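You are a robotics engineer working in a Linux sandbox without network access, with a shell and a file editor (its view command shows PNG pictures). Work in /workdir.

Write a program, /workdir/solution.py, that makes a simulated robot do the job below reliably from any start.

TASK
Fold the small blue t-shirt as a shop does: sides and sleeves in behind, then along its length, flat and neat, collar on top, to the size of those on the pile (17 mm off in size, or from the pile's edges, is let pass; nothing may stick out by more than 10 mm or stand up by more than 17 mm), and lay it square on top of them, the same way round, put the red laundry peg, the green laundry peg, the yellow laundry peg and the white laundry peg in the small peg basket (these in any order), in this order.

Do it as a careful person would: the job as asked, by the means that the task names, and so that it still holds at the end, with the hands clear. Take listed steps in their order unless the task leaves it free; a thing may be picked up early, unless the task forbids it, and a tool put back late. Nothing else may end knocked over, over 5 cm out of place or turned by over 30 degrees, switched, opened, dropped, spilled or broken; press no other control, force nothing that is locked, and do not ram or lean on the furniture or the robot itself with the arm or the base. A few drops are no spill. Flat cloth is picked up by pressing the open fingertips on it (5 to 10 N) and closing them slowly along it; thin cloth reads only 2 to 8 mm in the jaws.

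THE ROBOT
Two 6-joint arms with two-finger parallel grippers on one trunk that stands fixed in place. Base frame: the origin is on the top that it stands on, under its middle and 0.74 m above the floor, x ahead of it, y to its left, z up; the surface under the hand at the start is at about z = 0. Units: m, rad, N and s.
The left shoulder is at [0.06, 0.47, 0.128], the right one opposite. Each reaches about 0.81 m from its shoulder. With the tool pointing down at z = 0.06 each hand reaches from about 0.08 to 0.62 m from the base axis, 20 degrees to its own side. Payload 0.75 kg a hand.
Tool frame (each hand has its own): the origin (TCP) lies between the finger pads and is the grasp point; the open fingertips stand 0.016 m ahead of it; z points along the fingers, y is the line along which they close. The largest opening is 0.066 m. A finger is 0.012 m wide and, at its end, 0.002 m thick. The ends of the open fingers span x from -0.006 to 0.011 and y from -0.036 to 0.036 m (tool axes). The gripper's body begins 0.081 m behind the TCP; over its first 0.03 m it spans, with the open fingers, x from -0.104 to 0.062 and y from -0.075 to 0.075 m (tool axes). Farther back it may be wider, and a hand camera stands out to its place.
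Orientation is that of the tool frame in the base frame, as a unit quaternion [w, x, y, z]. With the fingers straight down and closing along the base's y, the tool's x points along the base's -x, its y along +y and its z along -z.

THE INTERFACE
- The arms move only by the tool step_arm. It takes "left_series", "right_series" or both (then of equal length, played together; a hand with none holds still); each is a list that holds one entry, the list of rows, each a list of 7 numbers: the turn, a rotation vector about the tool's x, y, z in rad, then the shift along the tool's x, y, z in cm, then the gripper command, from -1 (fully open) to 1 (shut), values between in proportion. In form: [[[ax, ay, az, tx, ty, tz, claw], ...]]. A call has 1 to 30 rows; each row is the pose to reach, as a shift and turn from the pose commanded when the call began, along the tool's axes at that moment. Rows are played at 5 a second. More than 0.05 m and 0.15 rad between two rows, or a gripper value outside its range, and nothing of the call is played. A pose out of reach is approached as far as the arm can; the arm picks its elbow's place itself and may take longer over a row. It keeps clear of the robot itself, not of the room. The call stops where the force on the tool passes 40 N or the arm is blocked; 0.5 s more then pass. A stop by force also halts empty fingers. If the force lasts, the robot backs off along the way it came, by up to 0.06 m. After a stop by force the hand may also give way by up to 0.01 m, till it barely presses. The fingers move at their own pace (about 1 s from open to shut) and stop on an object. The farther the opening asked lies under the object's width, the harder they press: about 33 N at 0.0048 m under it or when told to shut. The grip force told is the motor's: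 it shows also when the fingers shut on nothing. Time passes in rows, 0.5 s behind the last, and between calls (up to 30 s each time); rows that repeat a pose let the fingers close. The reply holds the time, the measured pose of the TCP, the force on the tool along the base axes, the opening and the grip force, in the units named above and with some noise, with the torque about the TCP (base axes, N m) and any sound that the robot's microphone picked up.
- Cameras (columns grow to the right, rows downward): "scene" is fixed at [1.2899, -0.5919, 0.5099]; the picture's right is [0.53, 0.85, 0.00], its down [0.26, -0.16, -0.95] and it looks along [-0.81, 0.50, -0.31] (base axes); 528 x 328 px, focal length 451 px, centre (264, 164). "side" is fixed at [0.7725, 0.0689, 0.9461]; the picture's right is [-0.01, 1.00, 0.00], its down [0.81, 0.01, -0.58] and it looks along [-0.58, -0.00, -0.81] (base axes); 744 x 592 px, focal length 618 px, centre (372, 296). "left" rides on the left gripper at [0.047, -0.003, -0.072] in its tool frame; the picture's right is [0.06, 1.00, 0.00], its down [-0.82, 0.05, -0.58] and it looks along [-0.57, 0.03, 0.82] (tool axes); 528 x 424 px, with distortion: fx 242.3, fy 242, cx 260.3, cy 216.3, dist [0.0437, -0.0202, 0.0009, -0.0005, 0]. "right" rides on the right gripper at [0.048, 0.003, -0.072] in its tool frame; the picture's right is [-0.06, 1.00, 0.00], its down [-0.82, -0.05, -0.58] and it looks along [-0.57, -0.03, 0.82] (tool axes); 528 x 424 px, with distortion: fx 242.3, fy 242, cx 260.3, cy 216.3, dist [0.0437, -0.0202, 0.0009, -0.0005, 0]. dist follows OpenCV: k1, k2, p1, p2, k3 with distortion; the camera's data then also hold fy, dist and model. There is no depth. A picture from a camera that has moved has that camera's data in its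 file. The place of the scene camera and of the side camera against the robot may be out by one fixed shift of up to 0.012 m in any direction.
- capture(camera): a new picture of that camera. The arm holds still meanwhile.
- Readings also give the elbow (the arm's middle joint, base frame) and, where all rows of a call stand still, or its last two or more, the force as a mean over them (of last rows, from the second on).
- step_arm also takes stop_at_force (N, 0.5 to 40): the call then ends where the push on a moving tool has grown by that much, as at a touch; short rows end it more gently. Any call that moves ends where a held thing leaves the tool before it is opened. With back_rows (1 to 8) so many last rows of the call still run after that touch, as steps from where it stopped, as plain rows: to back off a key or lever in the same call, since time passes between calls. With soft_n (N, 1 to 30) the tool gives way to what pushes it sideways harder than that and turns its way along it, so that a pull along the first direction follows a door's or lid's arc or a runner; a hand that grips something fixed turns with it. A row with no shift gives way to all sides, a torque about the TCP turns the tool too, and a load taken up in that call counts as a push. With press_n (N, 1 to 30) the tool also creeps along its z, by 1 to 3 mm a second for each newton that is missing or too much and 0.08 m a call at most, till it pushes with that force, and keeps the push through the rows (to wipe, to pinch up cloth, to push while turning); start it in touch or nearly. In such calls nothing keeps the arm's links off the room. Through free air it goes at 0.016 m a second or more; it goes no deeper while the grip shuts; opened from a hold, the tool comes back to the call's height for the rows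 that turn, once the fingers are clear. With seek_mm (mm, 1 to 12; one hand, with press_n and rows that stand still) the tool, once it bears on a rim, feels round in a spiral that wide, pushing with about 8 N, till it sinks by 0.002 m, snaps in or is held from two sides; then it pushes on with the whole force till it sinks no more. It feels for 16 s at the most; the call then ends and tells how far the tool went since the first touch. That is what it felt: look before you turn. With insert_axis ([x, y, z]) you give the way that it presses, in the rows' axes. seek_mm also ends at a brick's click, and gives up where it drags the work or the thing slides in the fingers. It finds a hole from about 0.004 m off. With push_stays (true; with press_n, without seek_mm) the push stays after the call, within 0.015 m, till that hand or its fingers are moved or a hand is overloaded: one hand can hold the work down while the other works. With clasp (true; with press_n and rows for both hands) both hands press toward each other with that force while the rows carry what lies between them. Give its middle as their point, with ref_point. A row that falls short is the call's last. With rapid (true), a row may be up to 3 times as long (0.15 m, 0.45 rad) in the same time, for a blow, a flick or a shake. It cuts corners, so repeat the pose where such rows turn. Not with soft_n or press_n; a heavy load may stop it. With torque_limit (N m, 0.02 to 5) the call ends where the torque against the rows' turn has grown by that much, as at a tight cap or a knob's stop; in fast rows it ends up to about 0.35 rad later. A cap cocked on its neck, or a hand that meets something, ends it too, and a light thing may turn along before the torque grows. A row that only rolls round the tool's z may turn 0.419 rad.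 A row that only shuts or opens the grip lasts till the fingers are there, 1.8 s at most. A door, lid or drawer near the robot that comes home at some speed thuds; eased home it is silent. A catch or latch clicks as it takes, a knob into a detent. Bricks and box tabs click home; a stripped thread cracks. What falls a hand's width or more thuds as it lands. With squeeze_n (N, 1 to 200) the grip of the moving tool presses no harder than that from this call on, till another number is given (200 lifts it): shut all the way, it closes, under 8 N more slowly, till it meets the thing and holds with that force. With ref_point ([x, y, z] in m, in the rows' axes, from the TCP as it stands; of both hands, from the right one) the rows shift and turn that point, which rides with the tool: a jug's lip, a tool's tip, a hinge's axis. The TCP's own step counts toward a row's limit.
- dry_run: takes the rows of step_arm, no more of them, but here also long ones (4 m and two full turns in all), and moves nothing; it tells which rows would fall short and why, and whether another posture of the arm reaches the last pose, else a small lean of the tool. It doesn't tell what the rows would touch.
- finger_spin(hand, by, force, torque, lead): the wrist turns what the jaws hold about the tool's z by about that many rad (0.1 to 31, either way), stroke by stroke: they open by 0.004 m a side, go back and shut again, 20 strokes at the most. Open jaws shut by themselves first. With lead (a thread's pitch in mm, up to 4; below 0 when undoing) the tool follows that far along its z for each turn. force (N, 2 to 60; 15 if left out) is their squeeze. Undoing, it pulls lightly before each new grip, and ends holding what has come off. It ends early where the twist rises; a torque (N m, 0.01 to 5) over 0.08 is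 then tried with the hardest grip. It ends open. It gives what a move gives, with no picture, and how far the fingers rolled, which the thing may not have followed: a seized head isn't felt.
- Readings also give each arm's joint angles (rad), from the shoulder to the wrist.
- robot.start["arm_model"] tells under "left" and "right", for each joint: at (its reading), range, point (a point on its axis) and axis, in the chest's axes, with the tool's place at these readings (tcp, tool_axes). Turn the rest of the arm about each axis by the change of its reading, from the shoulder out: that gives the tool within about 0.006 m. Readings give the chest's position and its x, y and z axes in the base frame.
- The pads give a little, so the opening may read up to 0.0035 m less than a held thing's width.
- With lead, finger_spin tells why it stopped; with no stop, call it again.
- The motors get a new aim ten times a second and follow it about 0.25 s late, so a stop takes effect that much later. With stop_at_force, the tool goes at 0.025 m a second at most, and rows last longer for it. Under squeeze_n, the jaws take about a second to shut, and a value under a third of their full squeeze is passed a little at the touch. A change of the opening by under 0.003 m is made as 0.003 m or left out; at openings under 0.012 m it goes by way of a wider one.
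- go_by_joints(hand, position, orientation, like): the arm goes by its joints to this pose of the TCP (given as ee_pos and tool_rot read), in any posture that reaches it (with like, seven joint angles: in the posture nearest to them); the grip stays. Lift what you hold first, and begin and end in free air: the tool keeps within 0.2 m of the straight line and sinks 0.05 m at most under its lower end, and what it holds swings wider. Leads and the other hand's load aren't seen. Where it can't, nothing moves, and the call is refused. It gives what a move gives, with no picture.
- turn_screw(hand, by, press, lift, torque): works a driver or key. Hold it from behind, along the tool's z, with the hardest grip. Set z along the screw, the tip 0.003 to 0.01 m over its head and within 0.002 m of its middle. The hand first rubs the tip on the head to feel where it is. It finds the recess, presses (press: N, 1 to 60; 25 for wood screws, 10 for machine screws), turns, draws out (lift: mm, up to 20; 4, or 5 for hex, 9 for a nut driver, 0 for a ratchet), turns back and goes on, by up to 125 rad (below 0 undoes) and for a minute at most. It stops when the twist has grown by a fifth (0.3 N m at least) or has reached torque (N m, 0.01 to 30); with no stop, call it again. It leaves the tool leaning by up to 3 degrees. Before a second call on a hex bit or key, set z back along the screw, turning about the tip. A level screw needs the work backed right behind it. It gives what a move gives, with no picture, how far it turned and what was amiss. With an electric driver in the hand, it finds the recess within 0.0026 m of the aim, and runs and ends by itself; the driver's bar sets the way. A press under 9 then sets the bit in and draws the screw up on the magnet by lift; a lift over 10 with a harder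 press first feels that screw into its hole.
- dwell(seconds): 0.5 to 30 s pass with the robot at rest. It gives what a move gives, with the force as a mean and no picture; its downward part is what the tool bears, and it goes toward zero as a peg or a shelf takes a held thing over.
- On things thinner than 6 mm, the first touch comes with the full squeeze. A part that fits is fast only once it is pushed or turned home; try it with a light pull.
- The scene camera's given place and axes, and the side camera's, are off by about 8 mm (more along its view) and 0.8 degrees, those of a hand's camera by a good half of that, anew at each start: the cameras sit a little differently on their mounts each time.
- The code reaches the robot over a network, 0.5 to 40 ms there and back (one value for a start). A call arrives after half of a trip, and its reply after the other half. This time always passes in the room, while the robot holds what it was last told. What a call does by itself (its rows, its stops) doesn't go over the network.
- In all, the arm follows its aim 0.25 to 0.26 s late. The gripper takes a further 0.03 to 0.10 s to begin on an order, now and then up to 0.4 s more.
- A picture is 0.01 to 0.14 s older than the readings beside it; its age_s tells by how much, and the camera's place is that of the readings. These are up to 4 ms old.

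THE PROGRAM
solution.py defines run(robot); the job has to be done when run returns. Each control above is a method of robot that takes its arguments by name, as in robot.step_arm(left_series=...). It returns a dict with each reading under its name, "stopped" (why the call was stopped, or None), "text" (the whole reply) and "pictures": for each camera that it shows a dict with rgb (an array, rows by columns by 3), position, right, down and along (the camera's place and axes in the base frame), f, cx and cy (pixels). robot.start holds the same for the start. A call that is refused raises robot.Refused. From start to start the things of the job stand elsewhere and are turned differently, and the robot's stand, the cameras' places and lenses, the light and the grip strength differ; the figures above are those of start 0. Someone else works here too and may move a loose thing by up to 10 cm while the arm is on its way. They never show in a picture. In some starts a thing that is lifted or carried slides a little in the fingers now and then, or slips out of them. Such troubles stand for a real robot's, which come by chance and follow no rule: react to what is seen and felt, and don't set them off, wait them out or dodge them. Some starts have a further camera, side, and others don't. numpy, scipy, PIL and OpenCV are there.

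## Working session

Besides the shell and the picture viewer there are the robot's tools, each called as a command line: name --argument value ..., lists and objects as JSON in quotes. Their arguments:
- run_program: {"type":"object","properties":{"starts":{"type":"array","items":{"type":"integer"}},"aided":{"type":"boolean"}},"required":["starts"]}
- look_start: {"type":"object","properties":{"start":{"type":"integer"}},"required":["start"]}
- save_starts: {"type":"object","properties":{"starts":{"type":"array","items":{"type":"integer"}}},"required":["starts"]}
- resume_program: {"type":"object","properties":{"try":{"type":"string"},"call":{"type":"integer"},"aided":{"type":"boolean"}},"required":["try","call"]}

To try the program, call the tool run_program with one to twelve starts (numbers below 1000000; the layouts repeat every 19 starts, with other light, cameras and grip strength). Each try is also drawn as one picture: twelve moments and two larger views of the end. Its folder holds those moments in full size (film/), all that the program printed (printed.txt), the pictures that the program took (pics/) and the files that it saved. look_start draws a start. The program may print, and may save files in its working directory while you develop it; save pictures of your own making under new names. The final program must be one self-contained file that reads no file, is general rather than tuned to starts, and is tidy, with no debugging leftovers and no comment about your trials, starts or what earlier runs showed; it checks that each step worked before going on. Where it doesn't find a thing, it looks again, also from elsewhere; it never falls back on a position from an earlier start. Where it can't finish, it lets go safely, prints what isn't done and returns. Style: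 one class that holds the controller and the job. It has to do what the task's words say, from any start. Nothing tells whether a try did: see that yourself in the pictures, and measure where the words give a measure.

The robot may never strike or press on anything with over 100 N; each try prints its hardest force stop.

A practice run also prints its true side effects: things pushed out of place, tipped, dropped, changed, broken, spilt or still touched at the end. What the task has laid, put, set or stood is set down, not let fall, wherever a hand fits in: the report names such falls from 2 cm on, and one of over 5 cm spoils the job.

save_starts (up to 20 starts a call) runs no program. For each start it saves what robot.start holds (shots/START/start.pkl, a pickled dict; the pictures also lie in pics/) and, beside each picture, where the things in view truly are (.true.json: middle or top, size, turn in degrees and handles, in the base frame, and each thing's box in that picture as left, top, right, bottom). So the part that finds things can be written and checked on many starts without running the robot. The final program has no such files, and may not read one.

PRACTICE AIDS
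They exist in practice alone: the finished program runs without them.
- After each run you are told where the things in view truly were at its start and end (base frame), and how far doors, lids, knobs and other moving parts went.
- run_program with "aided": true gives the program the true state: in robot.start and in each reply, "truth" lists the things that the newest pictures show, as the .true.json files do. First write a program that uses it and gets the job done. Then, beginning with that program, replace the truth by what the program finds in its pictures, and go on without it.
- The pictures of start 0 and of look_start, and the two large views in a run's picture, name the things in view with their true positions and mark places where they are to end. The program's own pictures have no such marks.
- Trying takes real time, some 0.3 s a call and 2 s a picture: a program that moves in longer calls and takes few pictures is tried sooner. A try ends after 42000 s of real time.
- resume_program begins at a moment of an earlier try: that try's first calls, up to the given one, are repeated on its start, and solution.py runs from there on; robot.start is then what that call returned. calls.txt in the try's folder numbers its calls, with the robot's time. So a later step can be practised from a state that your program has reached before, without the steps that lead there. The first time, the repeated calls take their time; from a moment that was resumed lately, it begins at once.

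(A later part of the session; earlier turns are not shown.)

```bash
cd /workdir; ls dev/parts; wc -l dev/parts/*; ls
```

```text
a_geo.py
b_vis.py
c_ctl.py
d_job.py
  351 dev/parts/a_geo.py
  443 dev/parts/b_vis.py
  260 dev/parts/c_ctl.py
  544 dev/parts/d_job.py
 1598 total
dev
pics
runs
shots
solution.py
start0
```

```bash
cd /workdir; cat dev/parts/a_geo.py
```

```text
"""Fold the blue t-shirt, lay it on the pile, then put the pegs in the basket."""

from collections import namedtuple
from contextlib import suppress

import cv2
import numpy as np
from scipy import ndimage
from scipy.spatial.transform import Rotation as Rot

# The robot. Hand positions are those of the fingertips; angles are in degrees, joints in radians.
LEFT, RIGHT = "left", "right"
HANDS = (LEFT, RIGHT)
SIDE = {LEFT: 1, RIGHT: -1}
SHOULDER = {h: np.array([0.06, 0.47 * SIDE[h], 0.128]) for h in HANDS}
FINGERTIP = 0.016
UPPER_ARM, FOREARM, HAND_LENGTH = 0.306, 0.300, 0.1997 + FINGERTIP
FRICTION = np.array([0.004, 0.015, 0.008, 0.003, 0.004, 0.006])  # how far each joint trails
SAG = np.array([0, 0.008, 0.004, 0, 0.008, 0])
STIFFNESS = 2500  # N/m at the fingertips
FULL_OPENING = 0.066
MOST_ROLL = 125
MAST_RADIUS, FOOT_RADIUS = 0.03, 0.11
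LENS = np.array([0.047, 0, -0.072 - FINGERTIP])  # the hand camera's place in the tool's axes
HAND_BALLS = np.array([[0, 0.055, -0.11, 0.026], [0, -0.055, -0.11, 0.026], [-0.075, 0, -0.115, 0.034],
                       [0.045, 0, -0.10, 0.02], [0, 0, -0.12, 0.04], [0, 0, -0.17, 0.04], [0, 0, -0.216, 0.04]])
UP = np.array([0.0, 0.0, 1.0])
DOWN = Rot.from_matrix(np.diag([-1.0, 1.0, -1.0]))

# Poses for looking, as x, y, z, roll and outward lean of the left hand; the right hand mirrors them.
OVERLOOK = (0.27, 0.20, 0.44, 158, 44)
STAND_BY = (0.30, 0.36, 0.265, 0, 0)
TOUR = ((0.30, 0.22, 0.265, 0, 0), (0.25, 0.25, 0.175, -20, -12), (0.28, 0.18, 0.185, -80, 10),
        (0.33, 0.35, 0.285, -150, 20), (0.245, 0.175, 0.385, -158, 32), (0.36, 0.20, 0.185, -158, 10),
        (0.38, 0.42, 0.245, -60, 0), (0.30, 0.18, 0.285, 70, 10), (0.34, 0.15, 0.175, 100, 15),
        (0.255, 0.165, 0.225, 158, 35), (0.30, 0.34, 0.345, 158, 25), (0.245, 0.195, 0.405, 158, 32))

# The top view of the table: rows run along x, columns along y.
CELL = 0.0015
MAP_X = np.arange(-0.20, 0.68, CELL)
MAP_Y = np.arange(-0.66, 0.78, CELL)
WOOD = np.array([150.0, 110.0, 75.0])  # every picture is balanced so that the table has this colour
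WICKER = np.array([153.0, 116.0, 66.0])

# The shirt, measured along it from the hem (s) and across it from its middle (t).
HALF_SHIRT = np.array([(0, 0.158), (0.26, 0.158), (0.25, 0.18), (0.335, 0.232), (0.39, 0.15), (0.436, 0.05)])
SHIRT = np.vstack([HALF_SHIRT, [(0.428, 0)], HALF_SHIRT[::-1] * (1, -1)])
SHIRT_LENGTH = 0.436
PILE_SIZE, PILE_TOP, PILE_EDGE = np.array([0.229, 0.189]), 0.042, 0.033
MOST_OFF, MOST_OUT, MOST_UP = 0.015, 0.01, 0.014  # what is let pass: off in size or place, sticking out, standing up

# How it is handled.
MOST_ROUNDS, MOST_MOVES = 6, 20
BITE = 0.021  # how much of an edge a pinch takes
FOLD_LINE = 0.092
FOLD_BULGE, LENGTH_SLACK = 0.012, 0.023  # what the rounding of the folds adds to the width and takes from the length
FOLD_GRIPS, TURN_GRIPS = np.array([0.028, 0.39]), np.array([0.045, 0.405])
SHOULDER_GRIP = 0.392
SCOOP, SCOOP_LEAN, SCOOP_INSET, SCOOP_PIN, DRAG_LAG = 0.028, 30, 0.036, 0.01, 0.004
PUSH_TURN, PUSH_SLANT = 300, 14  # how far a push can turn the pile in a metre, and take it sideways
PUSH_LEANS = (24, 28, 20, 32, 16, 36, 40, 44, 48, 12)

# Pegs and basket, and where they wait while the shirt needs the room.
PEG_LENGTH, PEG_WIDTH, PEG_TOP = 0.076, 0.016, 0.013
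PEG_COLOURS = {"red": (0.88, -0.22), "green": (-0.3, -0.53), "yellow": (0.25, -0.92), "white": (0.06, -0.11)}
PEG_LIMIT = -0.372
BASKET_RADIUS, BASKET_TOP, BASKET_FLOOR = 0.093, 0.05, 0.006
BASKET_PARK, BASKET_LANE = np.array([-0.08, -0.21]), np.array([0.06, -0.21])


# The folded shirt as it is seen. Its frame's first axis runs from the collar to the fold.
Packet = namedtuple("Packet", "frame size heights sticks_out print_up")


class Hitch(Exception):
    """A step has not worked; it may when tried again."""


class Spoilt(Hitch):
    """The folding has to start afresh."""


# ---------------------------------------------------------------- geometry

def unit(v):
    return np.asarray(v, float) / max(np.linalg.norm(v), 1e-9)


def heading(v):
    return np.degrees(np.arctan2(v[1], v[0]))


def direction(degrees):
    return np.stack([np.cos(np.radians(degrees)), np.sin(np.radians(degrees))], -1)


def wrap(degrees, period=360):
    return (degrees + period / 2) % period - period / 2


def at(xy, z):
    return np.array([xy[0], xy[1], z], float)


def frame_of(origin, angle, mirror=1):
    """A frame on the table: its rows are the two axes and the origin."""
    return np.array([direction(angle), mirror * direction(angle + 90), origin])


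def on(frame, s, t):
    return np.multiply.outer(s, frame[0]) + np.multiply.outer(t, frame[1]) + frame[2]


def local(frame, xy):
    return (xy - frame[2]) @ frame[:2].T


def corners(frame, size):
    return on(frame, *(np.array([[1, 1, -1, -1], [1, -1, -1, 1]]) * size[:, None] / 2))


def rotated(v, angle):
    return v @ frame_of((0, 0), angle)[:2]


def bearing(hand, p):
    """Heading of a point as seen from the hand's shoulder."""
    return heading(np.asarray(p[:2]) - SHOULDER[hand][:2])


def tool(yaw, lean=(0, 0)):
    """Fingers down and closing across `yaw`, then pointed aside by the vector `lean`."""
    tilt = np.asarray(lean, float) @ [[0, -1, 0], [1, 0, 0]]
    return Rot.from_rotvec(tilt, degrees=True) * Rot.from_rotvec(np.multiply.outer(yaw, UP), degrees=True) * DOWN


def attitude(rot):
    """The yaw and the lean that `tool` makes this rotation from."""
    z = rot.apply(UP)
    lean = np.degrees(np.arccos(np.clip(-z[2], -1, 1))) * unit(z[:2])
    return (tool(0, lean).inv() * rot).as_rotvec(degrees=True)[2] * -1, lean


def stance_of(hand, p, rot):
    """Roll, outward lean and sideways lean against the arm's own plane."""
    own, (yaw, lean) = bearing(hand, p), attitude(rot)
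    return np.array([wrap(yaw - own), *local(frame_of((0, 0), own), lean)])


def from_stance(hand, p, stance):
    own = bearing(hand, p)
    return tool(own + stance[0], on(frame_of((0, 0), own), stance[1], stance[2]))


def joints_of(hand, p, rot):
    """The six joint angles of one or many poses, and the wrist's distance from the shoulder."""
    w = p - HAND_LENGTH * rot.apply(UP) - SHOULDER[hand]
    span = np.linalg.norm(w, axis=-1)
    d = np.clip(span, 0.05, UPPER_ARM + FOREARM - 1e-4)
    waist, rise = np.arctan2(w[..., 1], w[..., 0]), np.arctan2(w[..., 2], np.hypot(w[..., 0], w[..., 1]))
    upper = rise + np.arccos((d * d + UPPER_ARM ** 2 - FOREARM ** 2) / (2 * d * UPPER_ARM))
    fore = rise - np.arccos((d * d + FOREARM ** 2 - UPPER_ARM ** 2) / (2 * d * FOREARM))
    m = (Rot.from_euler("ZY", np.stack([waist, -fore], -1)).inv() * rot * Rot.from_euler("y", -np.pi / 2)).as_matrix()
    twist, roll = np.arctan2(m[..., 1, 0], -m[..., 2, 0]), np.arctan2(m[..., 0, 1], m[..., 0, 2])
    return np.stack([waist, upper, fore - upper, twist, np.arccos(np.clip(m[..., 0, 0], -1, 1)), roll], -1), span


def pose_of(hand, q):
    """The pose for one or many sets of joint angles."""
    waist, upper, elbow, twist, pitch, roll = np.asarray(q).T
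    fore = upper + elbow
    r = UPPER_ARM * np.cos(upper) + FOREARM * np.cos(fore)
    z = UPPER_ARM * np.sin(upper) + FOREARM * np.sin(fore)
    rot = (Rot.from_euler("ZY", np.stack([waist, -fore], -1))
           * Rot.from_euler("XYX", np.stack([twist, pitch, roll], -1)) * Rot.from_euler("y", np.pi / 2))
    wrist = SHOULDER[hand] + np.stack([r * np.cos(waist), r * np.sin(waist), z], -1)
    return wrist + HAND_LENGTH * rot.apply(UP), rot


def offset_pose(hand, p, rot, offsets):
    """The pose that results when the joints are turned on by small offsets."""
    q = joints_of(hand, p, rot)[0]
    moved, turned = pose_of(hand, q + offsets)
    return p + moved - pose_of(hand, q)[0], turned


def balls_of(p, rot):
    """Centres of the balls that stand for the hand's bulk."""
    return p + np.einsum("...ij,bj->...bi", rot.as_matrix(), HAND_BALLS[:, :3])


def strain(hand, p, rots):
    """By about how many metres poses exceed the arm's reach or come too near mast and table."""
    q, span = joints_of(hand, p, rots)
    balls, radii = balls_of(p, rots), HAND_BALLS[:, 3]
    wrist, shoulder = balls[..., -1, :2], SHOULDER[hand][:2]
    share = np.clip(-(wrist - shoulder) @ shoulder / ((wrist - shoulder) ** 2).sum(-1), 0, 1)
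    excess = [span - 0.575, 0.2 - span, 0.1 * (0.3 - q[..., 4]), 0.1 * (q[..., 4] - 2.05),
              0.1 * (abs(q[..., 3]) - 1.35), 0.1 * (abs(q[..., 5]) - 2.5), 0.1 * (q[..., 1] - 2.2),
              (radii + MAST_RADIUS + 0.015 - np.hypot(balls[..., 0], balls[..., 1])).max(-1),
              0.045 + MAST_RADIUS - np.linalg.norm(shoulder + share[..., None] * (wrist - shoulder), axis=-1),
              (radii + np.where(balls[..., 0] - radii < 0.015, BASKET_TOP + 0.008, 0.002) - balls[..., 2]).max(-1)]
    return np.maximum(excess, 0).sum(0)


def easy_pose(hand, p, yaw=None, lean=(0, 0)):
    """The pose at p nearest to the wanted yaw and lean that the arm can take."""
    p, own = np.asarray(p, float), bearing(hand, p)
    yaw = own + (0 if yaw is None else np.clip(wrap(yaw - own), -MOST_ROLL, MOST_ROLL))
    if not strain(hand, p, tool(yaw, lean)):
        return p, tool(yaw, lean)
    turn, size, way = (a.ravel() for a in np.meshgrid([0, -20, 20, -45, 45], np.arange(0, 91, 5), np.arange(0, 360, 20)))
    rots = tool(np.clip(yaw + turn, own - MOST_ROLL, own + MOST_ROLL), lean + size[:, None] * direction(own + way))
    return p, rots[int(np.argmin(size + 1.2 * abs(turn) + 5000 * strain(hand, p, rots)))]


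def level_pose(hand, spot, yaw, leeway, lean=0):
    """A pose that sets both fingertips level on a spot of the table, turned by no more than
    `leeway` from `yaw` and leaned about the closing line; None if the arm has none."""
    turn, tilt = (a.ravel() for a in np.meshgrid(np.linspace(-leeway, leeway, 13), np.arange(-30, 51, 4)))
    rots = tool(yaw + turn, tilt[:, None] * direction(yaw + turn))
    excess = strain(hand, at(spot, 0.008), rots) + (abs(wrap(yaw + turn - bearing(hand, spot))) > MOST_ROLL)
    best = int(np.argmin(abs(tilt - lean) + abs(turn) + 1e5 * excess))
    return None if excess[best] else (touching(spot, rots[best]), rots[best])


def touching(spot, rot, z=0.0):
    """The hand's position when the fingertips' lowest edge lies on a spot."""
    edge = rot.apply([1, 0, 0])
    return at(spot, z) - edge * np.clip(0.0025 - 0.06 * edge[2], -0.006, 0.011)


def claw(opening):
    return float(np.clip(1 - 2 * opening / FULL_OPENING, -1, 1))


def viewpoint(hand, x, y, z, roll, lean):
    p = np.array([x, y * SIDE[hand], z])
    return p, from_stance(hand, p, (roll * SIDE[hand], lean, 0)), FULL_OPENING


def viewing_pose(hand, point, distance):
    """The pose in which the camera looks between the fingers at a point, as nearly from above as the arm can."""
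    own = bearing(hand, point)
    for tilt in np.arange(0, 41, 4)[:, None] * direction(own):
        rot = tool(own + 140 * SIDE[hand], tilt) * Rot.from_euler("y", 50, degrees=True)
        p = point - distance * tool(0, tilt).apply(UP) - rot.apply(LENS)
        if not strain(hand, p, rot):
            break
    return p, rot, FULL_OPENING


def rows_to(begin, step, speed, turn):
    """Rows from `begin` to the goals of one step, all hands arriving together."""
    end = {h: [old if new is None else new for old, new in zip(begin[h], (*step.get(h, ()), None, None, None))] for h in begin}
    stances = {h: (stance_of(h, *begin[h][:2]), stance_of(h, *end[h][:2])) for h in begin}

    def between(h, f):
        p = begin[h][0] + f * (end[h][0] - begin[h][0])
        rot = from_stance(h, p, stances[h][0] + f * (stances[h][1] - stances[h][0]))
        return p, rot, begin[h][2] + f * (end[h][2] - begin[h][2]) if step.get("ramp") else end[h][2]

    count = max(step.get("rows", 1), *(int(np.ceil(np.linalg.norm(end[h][0] - begin[h][0]) / speed - 0.01)) for h in begin))
    while True:
        rows = [{h: between(h, k / count) for h in begin} for k in range(count + 1)]
        widest = max((a[h][1].inv() * b[h][1]).magnitude() for h in begin for a, b in zip(rows, rows[1:]))
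        if widest <= turn:
            return rows[1:]
        count = max(count + 1, int(count * widest / turn))


def split(last, row, scale):
    """The row, in as many parts as the limit on a row's length asks for."""
    turns = {h: (last[h][1].inv() * row[h][1]).as_rotvec() for h in row}
    size = max(max(np.linalg.norm(row[h][0] - last[h][0]) / 0.047, np.linalg.norm(turns[h]) / 0.145) for h in row)
    count = max(1, int(np.ceil(size / scale)))
    return [{h: (last[h][0] + f * (row[h][0] - last[h][0]), last[h][1] * Rot.from_rotvec(f * turns[h]), row[h][2])
             for h in row} for f in np.arange(1, count + 1) / count]


def fit_lag(senses, lags):
    """For each joint, the part of its lag that goes with the sense of its last move, and the steady part."""
    return np.array([np.linalg.solve([[s @ s + 1, s.sum()], [s.sum(), len(s) + 1]], [s @ d, d.sum()])
                     for s, d in zip(senses, lags)]).T


def steady_turn(frame, shift, turn, shares):
    """Frames along the arc that shifts a frame and turns it by an angle."""
    return [frame_of(frame[2] + f * rotated(shift, (f - 1) * turn / 2), heading(frame[0]) + f * turn) for f in shares]


def push_plan(pile, goal, way):
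    """The frames that a push takes the pile through toward a goal, and the point to push at.
    The push goes along `way`, one of the pile's own axes, and can steer it only so far."""
    across, depth, angle = rotated(way, 90), abs(way) @ PILE_SIZE / 2, heading(pile[0])
    shift, onward, turn = goal[2] - pile[2], way @ goal[:2], wrap(heading(goal[0]) - angle)
    advance = np.clip(shift @ onward, min(abs(turn) / PUSH_TURN, 0.03) + 0.001, 0.16)
    shift += (advance - shift @ onward) * onward
    turn = np.clip(turn, -PUSH_TURN * advance, PUSH_TURN * advance)
    slant = np.clip(wrap(heading(shift) - heading(way) - angle - turn / 2), -PUSH_SLANT, PUSH_SLANT)
    course = rotated(way, angle + turn / 2 + slant)
    length, room = advance / (course @ onward), abs(across) @ PILE_SIZE / 2 - 0.07
    offset = np.clip(-0.0064 * np.radians(turn) / length - depth * np.tan(np.radians(slant)), -room, room)
    return steady_turn(pile, length * course, turn, np.linspace(0, 1, 2 + int(length / 0.03))), offset * across - (depth + 0.005) * way


def pushing_poses(hand, frames, point, way, flip):
    """The hand's poses for a push, from just before the pile and as far as the arm can follow."""
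    poses = []
    for frame, gap in [(frames[0], 0.028)] + [(frame, 0) for frame in frames]:
        ahead, spot = way @ frame[:2], on(frame, *(point - gap * way))
        rots = tool(np.full(len(PUSH_LEANS), heading(ahead) + flip), np.outer(PUSH_LEANS, ahead))
        easy = np.flatnonzero(strain(hand, at(spot, 0.008), rots) == 0)
        if not len(easy):
            break
        rot = rots[int(easy[0])]
        poses.append((at(spot, touching(spot, rot)[2]), rot))
    return poses


def bar(middle, angle):
    """Points along a peg."""
    return middle + np.linspace(-0.5, 0.5, 9)[:, None] * PEG_LENGTH * direction(angle)


def free_place(bars, front):
    """A place and heading at the table's right end that keeps a finger's room from these pegs."""
    for y, angle, margin in ((-0.475, 90, 0.03), (-0.395, 0, 0.055)):
        for x in np.arange(0.24, front - margin, 0.005):
            spot = np.array([x, y])
            if np.linalg.norm(bar(spot, angle)[:, None] - np.vstack(bars), axis=2).min() > 0.035:
                return spot, angle
    raise Hitch("there is no room to lay a peg aside")


def peg_pose(spot, angle):
    """The right hand's pose for taking a peg."""
    own = bearing(RIGHT, spot)
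    yaw = own + wrap(angle - own, 180)
    p, rot = easy_pose(RIGHT, at(spot, 0.005), yaw)
    return p + 0.012 * abs(rot.apply([0, 1, 0])[2]) * UP, rot


def turned_to(spot, rot, angle):
    """The right hand's rotation turned about the upright by an angle, or by half a turn
    more or less where that suits the arm better."""
    rots = Rot.from_rotvec(np.outer(angle + np.array([0, 180]), UP), degrees=True) * rot
    p = at(spot, 0.02)
    return rots[int(np.argmin(abs(joints_of(RIGHT, p, rots)[0][:, 5]) + 100 * strain(RIGHT, p, rots)))]
```

```bash
cd /workdir; cat dev/parts/b_vis.py
```

```text
# ------------------------------------------------------------------ cameras

def project(view, points):
    """Pixel coordinates of points; those behind or far beside the camera land outside."""
    c = (points - view["position"].astype(np.float32)) @ view["axes"].astype(np.float32)
    x, y = (c[..., i] / np.maximum(c[..., 2], 1e-3) for i in (0, 1))
    k1, k2, p1, p2, k3 = map(float, view["dist"])
    r2 = np.minimum(x * x + y * y, 2.5)
    gain = 1 + r2 * (k1 + r2 * (k2 + r2 * k3))
    u = x * gain + 2 * p1 * x * y + p2 * (r2 + 2 * x * x)
    v = y * gain + p1 * (r2 + 2 * y * y) + 2 * p2 * x * y
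    return np.stack([view["cx"] - 0.5 + view["f"] * u, view["cy"] - 0.5 + view["fy"] * v], -1).astype(np.float32)


def grid(xs, ys, z):
    x, y = np.meshgrid(xs.astype(np.float32), ys.astype(np.float32), indexing="ij")
    return np.stack([x, y, np.full_like(x, z)], -1)


def top_view(view, z=0.0, xs=MAP_X, ys=MAP_Y):
    """A picture laid on the plane at height z, and the cells of it that the fingers leave clear."""
    uv = project(view, grid(xs, ys, z))
    return cv2.remap(view["rgb"], uv, None, cv2.INTER_LINEAR), cv2.remap(view["clear"], uv, None, cv2.INTER_LINEAR) > 250


def mosaic(views, z):
    """One top view from many, each cell from the views that are nearest to it."""
    points, total, weight = grid(MAP_X, MAP_Y, z), 0.0, 1e-12
    for view in views:
        picture, seen = top_view(view, z)
        ray = view["position"].astype(np.float32) - points
        w = seen * (0.4 * ray[..., 2] / (ray ** 2).sum(-1)) ** 6
        total, weight = total + w[..., None] * picture, weight + w
    return np.where(weight[..., None] > 1e-9, total / weight[..., None], WOOD).astype(np.uint8)


def place_of(rows, cols):
    """Table coordinates of cells of the top view."""
    return np.stack([MAP_X[0] + CELL * np.asarray(rows), MAP_Y[0] + CELL * np.asarray(cols)], -1)


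def points_of(mask):
    return place_of(*np.nonzero(mask))


def value_at(image, xy):
    cells = (np.asarray(xy) - (MAP_X[0], MAP_Y[0])) / CELL
    return ndimage.map_coordinates(image, np.moveaxis(cells, -1, 0), order=1, mode="nearest")


def disc(radius):
    n = 2 * max(int(round(radius / CELL)), 1) + 1
    return cv2.getStructuringElement(cv2.MORPH_ELLIPSE, (n, n))


def grown(mask, radius):
    """A mask widened by a radius, or narrowed by a negative one."""
    return (cv2.dilate if radius > 0 else cv2.erode)(mask.astype(np.uint8), disc(abs(radius))) > 0


def largest(mask):
    count, labels, stats, _ = cv2.connectedComponentsWithStats(mask.astype(np.uint8))
    return labels == 1 + np.argmax(stats[1:, cv2.CC_STAT_AREA]) if count > 1 else mask


def near(xy, radius):
    return (MAP_X[:, None] - xy[0]) ** 2 + (MAP_Y - xy[1]) ** 2 < radius ** 2


# ------------------------------------------------------------------- colour

def chroma(rgb, blur=0.0):
    """Red and blue against green, as logarithms; the light's strength drops out of them."""
    rgb = np.asarray(rgb, np.float32)
    light = np.log((cv2.GaussianBlur(rgb, (0, 0), blur) if blur else rgb) + 3)
    return light[..., [0, 2]] - light[..., 1:2]


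def is_wood(rgb):
    return (np.linalg.norm(chroma(rgb, 1.5) - chroma(WOOD), axis=-1) < 0.13) & (rgb[..., 0] > 35)


def is_blue(rgb):
    """The blue shirt, with the red of its print."""
    red, blue = np.moveaxis(chroma(rgb, 1.0), -1, 0)
    return (red < 0) & grown(grown((red < -0.15) & (blue > -0.2), -0.003), 0.009) | grown(grown((red > 0.65) & (blue > -0.15), -0.003), 0.006)


def is_yellow(rgb):
    red, blue = np.moveaxis(chroma(rgb, 1.0), -1, 0)
    return grown(grown((red + blue < -0.35) & (red > -0.1) & (rgb[..., 0] > 110), -0.004), 0.004)


def is_cloth(rgb):
    return is_blue(rgb) | is_yellow(rgb)


def texture(rgb):
    """A picture's fine pattern, with even contrast."""
    light = np.log(rgb.astype(np.float32) + 8)
    fine = cv2.GaussianBlur(light, (0, 0), 0.7) - cv2.GaussianBlur(light, (0, 0), 4)
    return fine / np.sqrt(cv2.GaussianBlur((fine * fine).sum(-1), (0, 0), 4) + 1e-4)[..., None]


def table_pixels(view):
    picture, seen = top_view(view, 0, np.arange(0.08, 0.46, 0.006), np.arange(-0.5, 0.6, 0.006))
    return picture[seen].astype(np.float32)


def colour_cast(views):
    """The gains that give the table, the commonest colour in one camera's views, its own colour."""
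    pixels = np.vstack([table_pixels(view) for view in views])
    tints = chroma(pixels)
    common = np.median(tints, 0)
    for radius in (0.3, 0.2, 0.1, 0.1):
        close = np.linalg.norm(tints - common, axis=1) < radius
        common = np.median(tints[close], 0)
    return WOOD / np.median(pixels[close], 0)


def balanced(view, gains):
    """The view with colour cast and exposure evened out."""
    pixels = table_pixels(view) * gains
    wood = pixels[np.linalg.norm(chroma(pixels) - chroma(WOOD), axis=1) < 0.12]
    exposure = WOOD[1] / np.median(wood[:, 1]) if len(wood) > 100 else 1
    return dict(view, rgb=np.clip(view["rgb"] * gains * exposure, 0, 255).astype(np.uint8))


def clear_of_fingers(views):
    """The part of a hand camera's picture that the open fingers do not hide."""
    light = np.percentile([view["rgb"].max(2) for view in views], 70, axis=0)
    fingers = cv2.morphologyEx((light < 0.62 * np.percentile(light, 75)).astype(np.uint8), cv2.MORPH_OPEN, np.ones((3, 3)))
    return 255 * (cv2.dilate(fingers, np.ones((9, 9))) == 0).astype(np.uint8)


# -------------------------------------------------------------- calibration

def table_features(view):
    """Keypoints of a view's top view: where they seem to lie, their descriptors,
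    and whether they are on bare table."""
    picture, seen = top_view(view)
    bare = grown(is_wood(picture), -0.012)
    grey = cv2.cvtColor(picture, cv2.COLOR_RGB2GRAY)
    sift = cv2.SIFT_create(contrastThreshold=0.008, edgeThreshold=12)
    found = {(round(k.pt[0]), round(k.pt[1])): k for k in sift.detect(grey, grown(seen, -0.009).astype(np.uint8)) if k.size > 2.5}
    best = sorted(found.values(), key=lambda k: -k.response)[:900]
    keys, marks = sift.compute(grey, [cv2.KeyPoint(*k.pt, k.size, 0, k.response, k.octave) for k in best])
    if marks is None:
        return np.zeros((0, 2)), np.zeros((0, 128)), np.zeros(0, bool)
    cols, rows = np.array([k.pt for k in keys]).T - 0.25
    marks = np.sqrt(marks / np.maximum(marks.sum(1, keepdims=True), 1))
    return place_of(rows, cols), marks, bare[rows.astype(int), cols.astype(int)]


def match_views(views, gate):
    """Spots seen in two views: (view, view, on bare table) and the two camera-frame rays."""
    features = [table_features(v) for v in views]
    rays = [(np.c_[xy, np.zeros(len(xy))] - v["position"]) @ v["axes"] for v, (xy, *_) in zip(views, features)]
    pairs, seen = [], []
    for i, (xy_i, marks_i, bare) in enumerate(features):
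        for j, (xy_j, marks_j, _) in enumerate(features[:i]):
            if min(len(xy_i), len(xy_j)) < 5:
                continue
            alike = marks_i @ marks_j.T * (np.linalg.norm(xy_i[:, None] - xy_j, axis=2) < gate)
            a, b = np.arange(len(xy_i)), alike.argmax(1)
            second, first = np.sort(alike, 1)[:, -2:].T
            good = (alike.argmax(0)[b] == a) & (first > 0.88) & (1 - first < 0.6 * (1 - second))
            spread = {tuple(np.floor(xy_i[k] / 0.025)): k for k in a[good][np.argsort(first[good])]}
            if len(spread) >= 4:
                pairs += [(i, j, bare[k]) for k in spread.values()]
                seen += [(unit(rays[i][k]), unit(rays[j][b[k]])) for k in spread.values()]
    return np.array(pairs), np.array(seen)


def fit_arms(views, pairs, rays, start, scales):
    """Joint offsets and camera mount errors (12 numbers an arm) that make the views agree."""
    prior = np.tile([0.025, 0.025, 0.025, 0.07, 0.04, 0.05] + [0.004] * 3 + [0.007] * 3, 2)
    own = {h: [i for i, v in enumerate(views) if v["hand"] == h] for h in HANDS}
    q = np.array([v["joints"] for v in views])
    lens = np.array([v["lens"] for v in views])
    mount = np.array([v["mount"] for v in views])
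    i, j, bare = pairs.T

    def sight_lines(x):
        centre, axes = np.zeros((len(views), 3)), np.zeros((len(views), 3, 3))
        for h, e in zip(HANDS, x.reshape(2, 12)):
            p, rot = pose_of(h, q[own[h]] + e[:6])
            centre[own[h]] = p + rot.apply(lens[own[h]] + e[6:9])
            axes[own[h]] = (rot * Rot.from_rotvec(e[9:])).as_matrix() @ mount[own[h]]
        a, b = np.einsum("nij,nj->ni", axes[i], rays[:, 0]), np.einsum("nij,nj->ni", axes[j], rays[:, 1])
        return centre[i], a, centre[j], b

    def misfit(x, flat):
        ca, a, cb, b = sight_lines(x)
        base = ca - cb
        lever = np.sqrt((np.cross(a, base) ** 2 + np.cross(b, base) ** 2).sum(1) + 1e-12)
        skew = (np.cross(a, b) * base).sum(1) / lever
        on_table = ca - a * ca[:, 2:] / a[:, 2:] - cb
        slip = on_table / np.linalg.norm(on_table, axis=1, keepdims=True) - b
        return np.r_[skew / 0.003, slip[flat, :2].ravel() / 0.005]

    x = start.copy()
    for scale in scales:
        ca, a, cb, b = sight_lines(x)
        gap = np.linalg.norm(ca - a * ca[:, 2:] / a[:, 2:] - cb + b * cb[:, 2:] / b[:, 2:], axis=1)
        flat = np.flatnonzero((gap < 0.002 * scale) & (bare > 0))
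        r = misfit(x, flat)
        jac = np.stack([(misfit(x + 1e-6 * e, flat) - r) / 1e-6 for e in np.eye(24)], 1)
        w = 0.1 / (1 + (r / scale) ** 2)
        x -= np.linalg.solve(jac.T @ (jac * w[:, None]) + np.diag(prior ** -2), jac.T @ (w * r) + x / prior ** 2)
    return x, float(np.median(np.abs(misfit(x, flat)[:len(pairs)])))


# ----------------------------------------------------------- finding things

def front_edge(picture):
    """The x at which the table ends."""
    table = largest(grown(is_wood(picture), -0.003))[:, abs(MAP_Y) < 0.3]
    return float(np.median(MAP_X[len(MAP_X) - 1 - np.argmax(table[::-1], 0)])) + 0.003


def silhouette(views, z, test, region):
    """The largest patch in a region that passes a colour test in every view that sees it."""
    mask, known = region.copy(), False
    for view in views:
        picture, seen = top_view(view, z)
        mask &= ndimage.binary_fill_holes(test(picture) & seen) | ~seen
        known = known | seen
    return ndimage.binary_fill_holes(largest(grown(grown(mask & known, 0.004), -0.004)))


def area(mask):
    return mask.sum() * CELL ** 2


def narrowed(low, high):
    """The shirt's outline with what lies beyond two lines along it folded in."""
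    corners = np.vstack([SHIRT, SHIRT[:1]])
    edge = np.vstack([np.linspace(a, b, 2 + int(np.linalg.norm(b - a) / 0.002))[:-1] for a, b in zip(corners, corners[1:])])
    kept = edge[(edge[:, 1] >= low) & (edge[:, 1] <= high)]
    corners = np.vstack([kept, kept[:1]])
    along = np.r_[0, np.cumsum(np.linalg.norm(np.diff(corners, axis=0), axis=1))]
    return np.stack([np.interp(np.arange(0, along[-1], 0.008), along, corners[:, i]) for i in (0, 1)], 1)


OUTLINE, HALF_FOLDED = narrowed(-1, 1), narrowed(-0.098, 1)
BODY, OPEN_SIDE = abs(OUTLINE[:, 1]) < 0.159, HALF_FOLDED[:, 1] > -0.06
# The pairs of corners that the shirt can be spread by, each with the edge that joins them.
HOLDS = [(SHIRT[[0, -1]], OUTLINE[:, 0] < 0.002),
         (SHIRT[[0, 3]], (OUTLINE[:, 1] > 0.157) & (OUTLINE[:, 0] < 0.336)),
         (SHIRT[[-1, -4]], (OUTLINE[:, 1] < -0.157) & (OUTLINE[:, 0] < 0.336))]


def fit_outline(mask, outline, firm, front_edge, mirrors=(1,)):
    """The frame in which most of an outline, above all its firm part, lies on a mask's edge, and
    how far each of its points misses that edge (NaN beyond the table, where cloth hangs down)."""
    step, half, middle = 3 * CELL, 66, np.array([SHIRT_LENGTH / 2, 0])
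    coarse = cv2.blur(np.where(MAP_X[:, None] > front_edge, 0.5, mask).astype(np.float32), (3, 3))[::3, ::3]
    found = []
    for mirror in mirrors:
        for angle in range(0, 360, 5):
            shape = np.zeros((2 * half + 1, 2 * half + 1), np.float32)
            corners = on(frame_of((0, 0), angle, mirror), *(outline - middle).T) / step + half
            cv2.fillPoly(shape, [np.round(16 * corners[:, ::-1]).astype(np.int32)], 1, shift=4)
            inner, outer = shape - cv2.erode(shape, disc(3 * CELL)), cv2.dilate(shape, disc(3 * CELL)) - shape
            kernel = inner / inner.sum() - outer / outer.sum() + 0.3 * shape / shape.sum()
            _, score, _, (col, row) = cv2.minMaxLoc(cv2.filter2D(coarse, -1, kernel, borderType=cv2.BORDER_CONSTANT))
            found.append((score, *place_of(3 * row, 3 * col), angle, mirror))
    *pose, mirror = max(found)[1:]
    distance = CELL * (ndimage.distance_transform_edt(~mask) - ndimage.distance_transform_edt(mask))

    def misses(pose):
        return value_at(distance, on(frame_of(pose[:2], pose[2], mirror), *(outline - middle).T))

    pose = np.array(pose)
    on_table = on(frame_of(pose[:2], pose[2], mirror), *(outline - middle).T)[:, 0] < front_edge - 0.005
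    for scale in (0.012, 0.008, 0.005, 0.004, 0.004, 0.004):
        miss = misses(pose)
        slope = np.stack([(misses(pose + d) - misses(pose - d)) / (2 * d.sum()) for d in np.diag([0.002, 0.002, 0.5])], 1)
        weight = on_table * np.where(firm, 1, 0.3) / (1 + (miss / scale) ** 2)
        pose -= np.linalg.lstsq(slope * weight[:, None], miss * weight, rcond=None)[0]
    frame = frame_of(pose[:2], pose[2], mirror)
    frame[2] = on(frame, *-middle)
    return frame, np.where(on_table, misses(pose), np.nan)


def agreement(misses, part=True, tolerance=0.009):
    """The share of a part of a fitted outline that lies on the cloth's edge."""
    chosen = misses[part & ~np.isnan(misses)]
    return float(np.mean(abs(chosen) < tolerance)) if len(chosen) else 0.0


def half_folded(mask, front_edge):
    """The frame of a shirt that lies flat with its near side folded over, or None."""
    frame, misses = fit_outline(mask, HALF_FOLDED, OPEN_SIDE, front_edge, (1, -1))
    fold = misses[(HALF_FOLDED[:, 1] < -0.09) & (abs(HALF_FOLDED[:, 0] - 0.19) < 0.17)]
    flat = agreement(misses, OPEN_SIDE, 0.012) > 0.78 and frame[1][0] > 0.8
    return frame if flat and abs(fold).max() < 0.022 and np.ptp(fold) < 0.028 else None


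def edge_toward(points, start, way, band=0.004):
    """Where the cloth ends on the line from a point along a direction."""
    s, t = local(frame_of(start, heading(way)), points).T
    if not (abs(t) < band).any():
        raise Hitch("the cloth is not where it was expected")
    return start + unit(way) * s[abs(t) < band].max()


def tip_toward(points, way):
    """The cloth's farthest tip in a direction, and the way it points."""
    tip = points[np.argsort(points @ way)[-12:]].mean(0)
    return tip, unit(tip - points[np.linalg.norm(points - tip, axis=1) < 0.045].mean(0))


def free_corners(frame, misses, points):
    """The holds whose two corners are seen lying free: their marks, tips and the ways these point.
    Cloth that has been stretched lies askew, so the corners may be well off the fitted outline."""
    middle = on(frame, SHIRT_LENGTH / 2, 0)
    for marks, edge in HOLDS:
        places, sleeved = on(frame, *marks.T), marks[1, 0] > 0
        close = [points[np.linalg.norm(points - place, axis=1) < 0.11] for place in places]
        telling = np.linalg.norm(OUTLINE - marks[1], axis=1) < 0.11 if sleeved else edge
        if min(map(len, close)) < 150 or agreement(misses, telling, 0.02) < 0.75 or agreement(misses, edge, 0.04) < 0.7:
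            continue
        tips, sides = np.array([tip_toward(c, unit(place - middle)) for c, place in zip(close, places)]).transpose(1, 0, 2)
        bluntness = max((np.linalg.norm(points - tip, axis=1) < 0.045).sum() for tip in tips) * CELL ** 2 / (np.pi * 0.045 ** 2)
        length = np.linalg.norm(tips[0] - tips[1]) / np.linalg.norm(marks[0] - marks[1])
        if np.linalg.norm(tips - places, axis=1).max() < 0.09 and bluntness < 0.42 and 0.88 < length < 1.08:
            yield marks, tips, sides


def box_of(points, angle, leeway=45):
    """The tightest rectangle round points that heads about along an angle:
    a frame at its middle, and its length and width."""
    def limits(turn):
        return np.percentile(local(frame_of((0, 0), turn), points[::3]), [1, 99], axis=0)

    angle = min(angle + np.arange(-leeway, leeway + 0.1, 0.5), key=lambda turn: np.prod(np.diff(limits(turn), axis=0)))
    frame = frame_of((0, 0), angle)
    low, high = np.percentile(local(frame, points), [0.05, 99.95], axis=0)
    return frame_of(on(frame, *(low + high) / 2), angle), high - low + CELL


def rectangle_of(points, angle):
    """Like `box_of`, for something nearly square: it heads along the line midway between its sides."""
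    frame, size = box_of(points, angle)
    along = np.linspace(-0.3, 0.4, 15) * size[0]
    sides = [[edge_toward(points, on(frame, s, 0), out) for s in along] for out in (frame[1], -frame[1])]
    slope = np.polyfit(*local(frame, np.mean(sides, 0)).T, 1)[0]
    return box_of(points, heading(frame[0]) + np.degrees(slope), 0)


def print_on(views, mask, z):
    """The places inside a mask that show the red and orange of a shirt's print."""
    picture = mosaic(views, z)
    return points_of((chroma(picture, 1.0)[..., 0] > 0.2) & (picture[..., 0] > 120) & ~is_wood(picture) & grown(mask, -0.008))


def relief(views, middle, floor):
    """Heights of the top view's cells round a spot, found by where the views agree."""
    rows, cols = (np.flatnonzero(abs(axis - c) < 0.16) for axis, c in zip((MAP_X, MAP_Y), middle))
    levels, misfits = floor + np.arange(-0.003, 0.06, 0.0015), []
    for z in levels:
        pictures, seen = zip(*(top_view(view, z, MAP_X[rows], MAP_Y[cols]) for view in views))
        grain, seen = np.array([texture(p) for p in pictures]), np.array([grown(s, -0.008) for s in seen])[..., None]
        count = seen.sum(0)
        scatter = ((grain - (grain * seen).sum(0) / np.maximum(count, 1)) ** 2 * seen).sum(0) / np.maximum(count - 1, 1)
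        misfits.append(cv2.GaussianBlur(np.where(count[..., 0] > 1, scatter.sum(-1), 1), (0, 0), 4))
    heights = np.full((len(MAP_X), len(MAP_Y)), np.nan)
    best = levels[cv2.medianBlur(np.argmin(misfits, 0).astype(np.uint8), 9)]
    sure = (np.min(misfits, 0) < 0.45) & (best - ndimage.minimum_filter(best, 7) < 0.008)
    heights[np.ix_(rows, cols)] = np.where(sure, best, np.nan)
    return heights


def measure_packet(views, mask, floor, angle):
    """Measure the folded shirt in a mask, which heads about along an angle."""
    points = points_of(mask)
    frame, size = rectangle_of(points, angle)
    sticks_out = 0
    for out, half in ((frame[0], size[1] / 2), (frame[1], size[0] / 2), (-frame[1], size[0] / 2)):
        edge = [edge_toward(points, frame[2] + f * half * rotated(out, 90), out) @ out for f in np.linspace(-0.6, 0.6, 13)]
        sticks_out = max(sticks_out, (points @ out).max() - np.median(edge))
    heights = np.where(grown(mask, -0.012), relief(views, frame[2], floor), np.nan)
    printed = local(frame, print_on(views, mask, floor + 0.025))
    return Packet(frame, size, heights, sticks_out, len(printed) > 200 and printed[:, 0].mean() > 0)


def faults_of(packet, pile=None):
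    """What is amiss with a folded shirt, and with the way it lies on a pile; empty if nothing is."""
    off = 0 if pile is None else abs(local(pile, corners(packet.frame, packet.size)) - corners(frame_of((0, 0), 0), PILE_SIZE)).max()
    checks = {"it is not of the pile's size": (abs(packet.size - PILE_SIZE) > MOST_OFF).any(),
              "something sticks out": packet.sticks_out > MOST_OUT,
              "something stands up": np.nanmax(packet.heights) - np.nanmedian(packet.heights) > MOST_UP,
              "its front is not on top": not packet.print_up,
              "it is not square on the pile": off > MOST_OFF}
    return ", ".join(fault for fault, found in checks.items() if found)


def find_peg(picture, colour, region, ground=WOOD):
    """Middle and heading of the bar of a peg's colour that stands out best in a region, or None."""
    tint, own = chroma(picture, 0.7) - chroma(ground), np.array(PEG_COLOURS[colour]) - chroma(ground)
    share = tint @ own / (own @ own)
    alike = np.clip(2 * share - 0.4, 0, 1) * (np.linalg.norm(tint - share[..., None] * own, axis=-1) < 0.06 + 0.3 * share * np.linalg.norm(own))
    alike *= picture.max(-1) > (135 if colour == "white" else 50)
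    coarse, best = cv2.blur(alike.astype(np.float32), (2, 2))[::2, ::2], (0.22, None)
    offsets = 2 * CELL * np.stack(np.mgrid[-20:21, -20:21], -1)
    for angle in range(0, 180, 10):
        s, t = np.moveaxis(abs(local(frame_of((0, 0), angle), offsets)), -1, 0)
        bar = (s < PEG_LENGTH / 2) & (t < PEG_WIDTH / 2)
        around = (s < PEG_LENGTH / 2 + 0.018) & (t < 0.03) & ((s > PEG_LENGTH / 2 + 0.006) | (t > 0.015))
        score = cv2.filter2D(coarse, -1, (bar / bar.sum() - 2.5 * around / around.sum()).astype(np.float32))
        _, top, _, (col, row) = cv2.minMaxLoc(score * region[::2, ::2])
        if top > best[0]:
            best = top, frame_of(place_of(2 * row, 2 * col), angle)
    if best[1] is None:
        return None
    points = points_of(alike > 0.4)
    points = points[(abs(local(best[1], points)) < (PEG_LENGTH / 2 + 0.012, 0.017)).all(1)]
    axis = np.linalg.eigh(np.cov(points.T))[1][:, 1]
    along = (points - points.mean(0)) @ axis
    return points.mean(0) + axis * np.percentile(along, [1, 99]).mean(), heading(axis)


def find_basket(picture, region):
    """The middle of the wicker basket's rim in a top view at the rim's height, or None."""
    red, blue = np.moveaxis(chroma(picture, 1.5) - chroma(WOOD), -1, 0)
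    wicker = np.clip(-blue / 0.2, 0, 1) * (abs(red) < 0.2) * ~grown(is_yellow(picture) & (picture[..., 0] > 190), 0.01)
    radius = np.hypot(*np.mgrid[-28:29, -28:29]) * 3 * CELL
    inner, outer = (radius > 0.06) & (radius < BASKET_RADIUS), (radius > BASKET_RADIUS + 0.005) & (radius < 0.12)
    score = cv2.filter2D(wicker[::3, ::3].astype(np.float32), -1, inner / inner.sum() - outer / outer.sum())
    _, top, _, (col, row) = cv2.minMaxLoc(score * region[::3, ::3])
    if top < 0.4:
        return None
    middle, rays, radii = place_of(3 * row, 3 * col), direction(np.arange(0, 360, 5)), np.arange(0.07, 0.116, 0.001)
    for _ in range(2):
        profile = value_at(wicker, middle + radii[:, None, None] * rays)
        rim = radii[np.argmin(ndimage.gaussian_filter1d(profile, 2, axis=0, order=1), 0)]
        good = abs(rim - np.median(rim)) < 0.01
        middle = middle + np.linalg.lstsq(np.c_[rays, np.ones(len(rays))][good], rim[good], rcond=None)[0][:2]
    return middle
```

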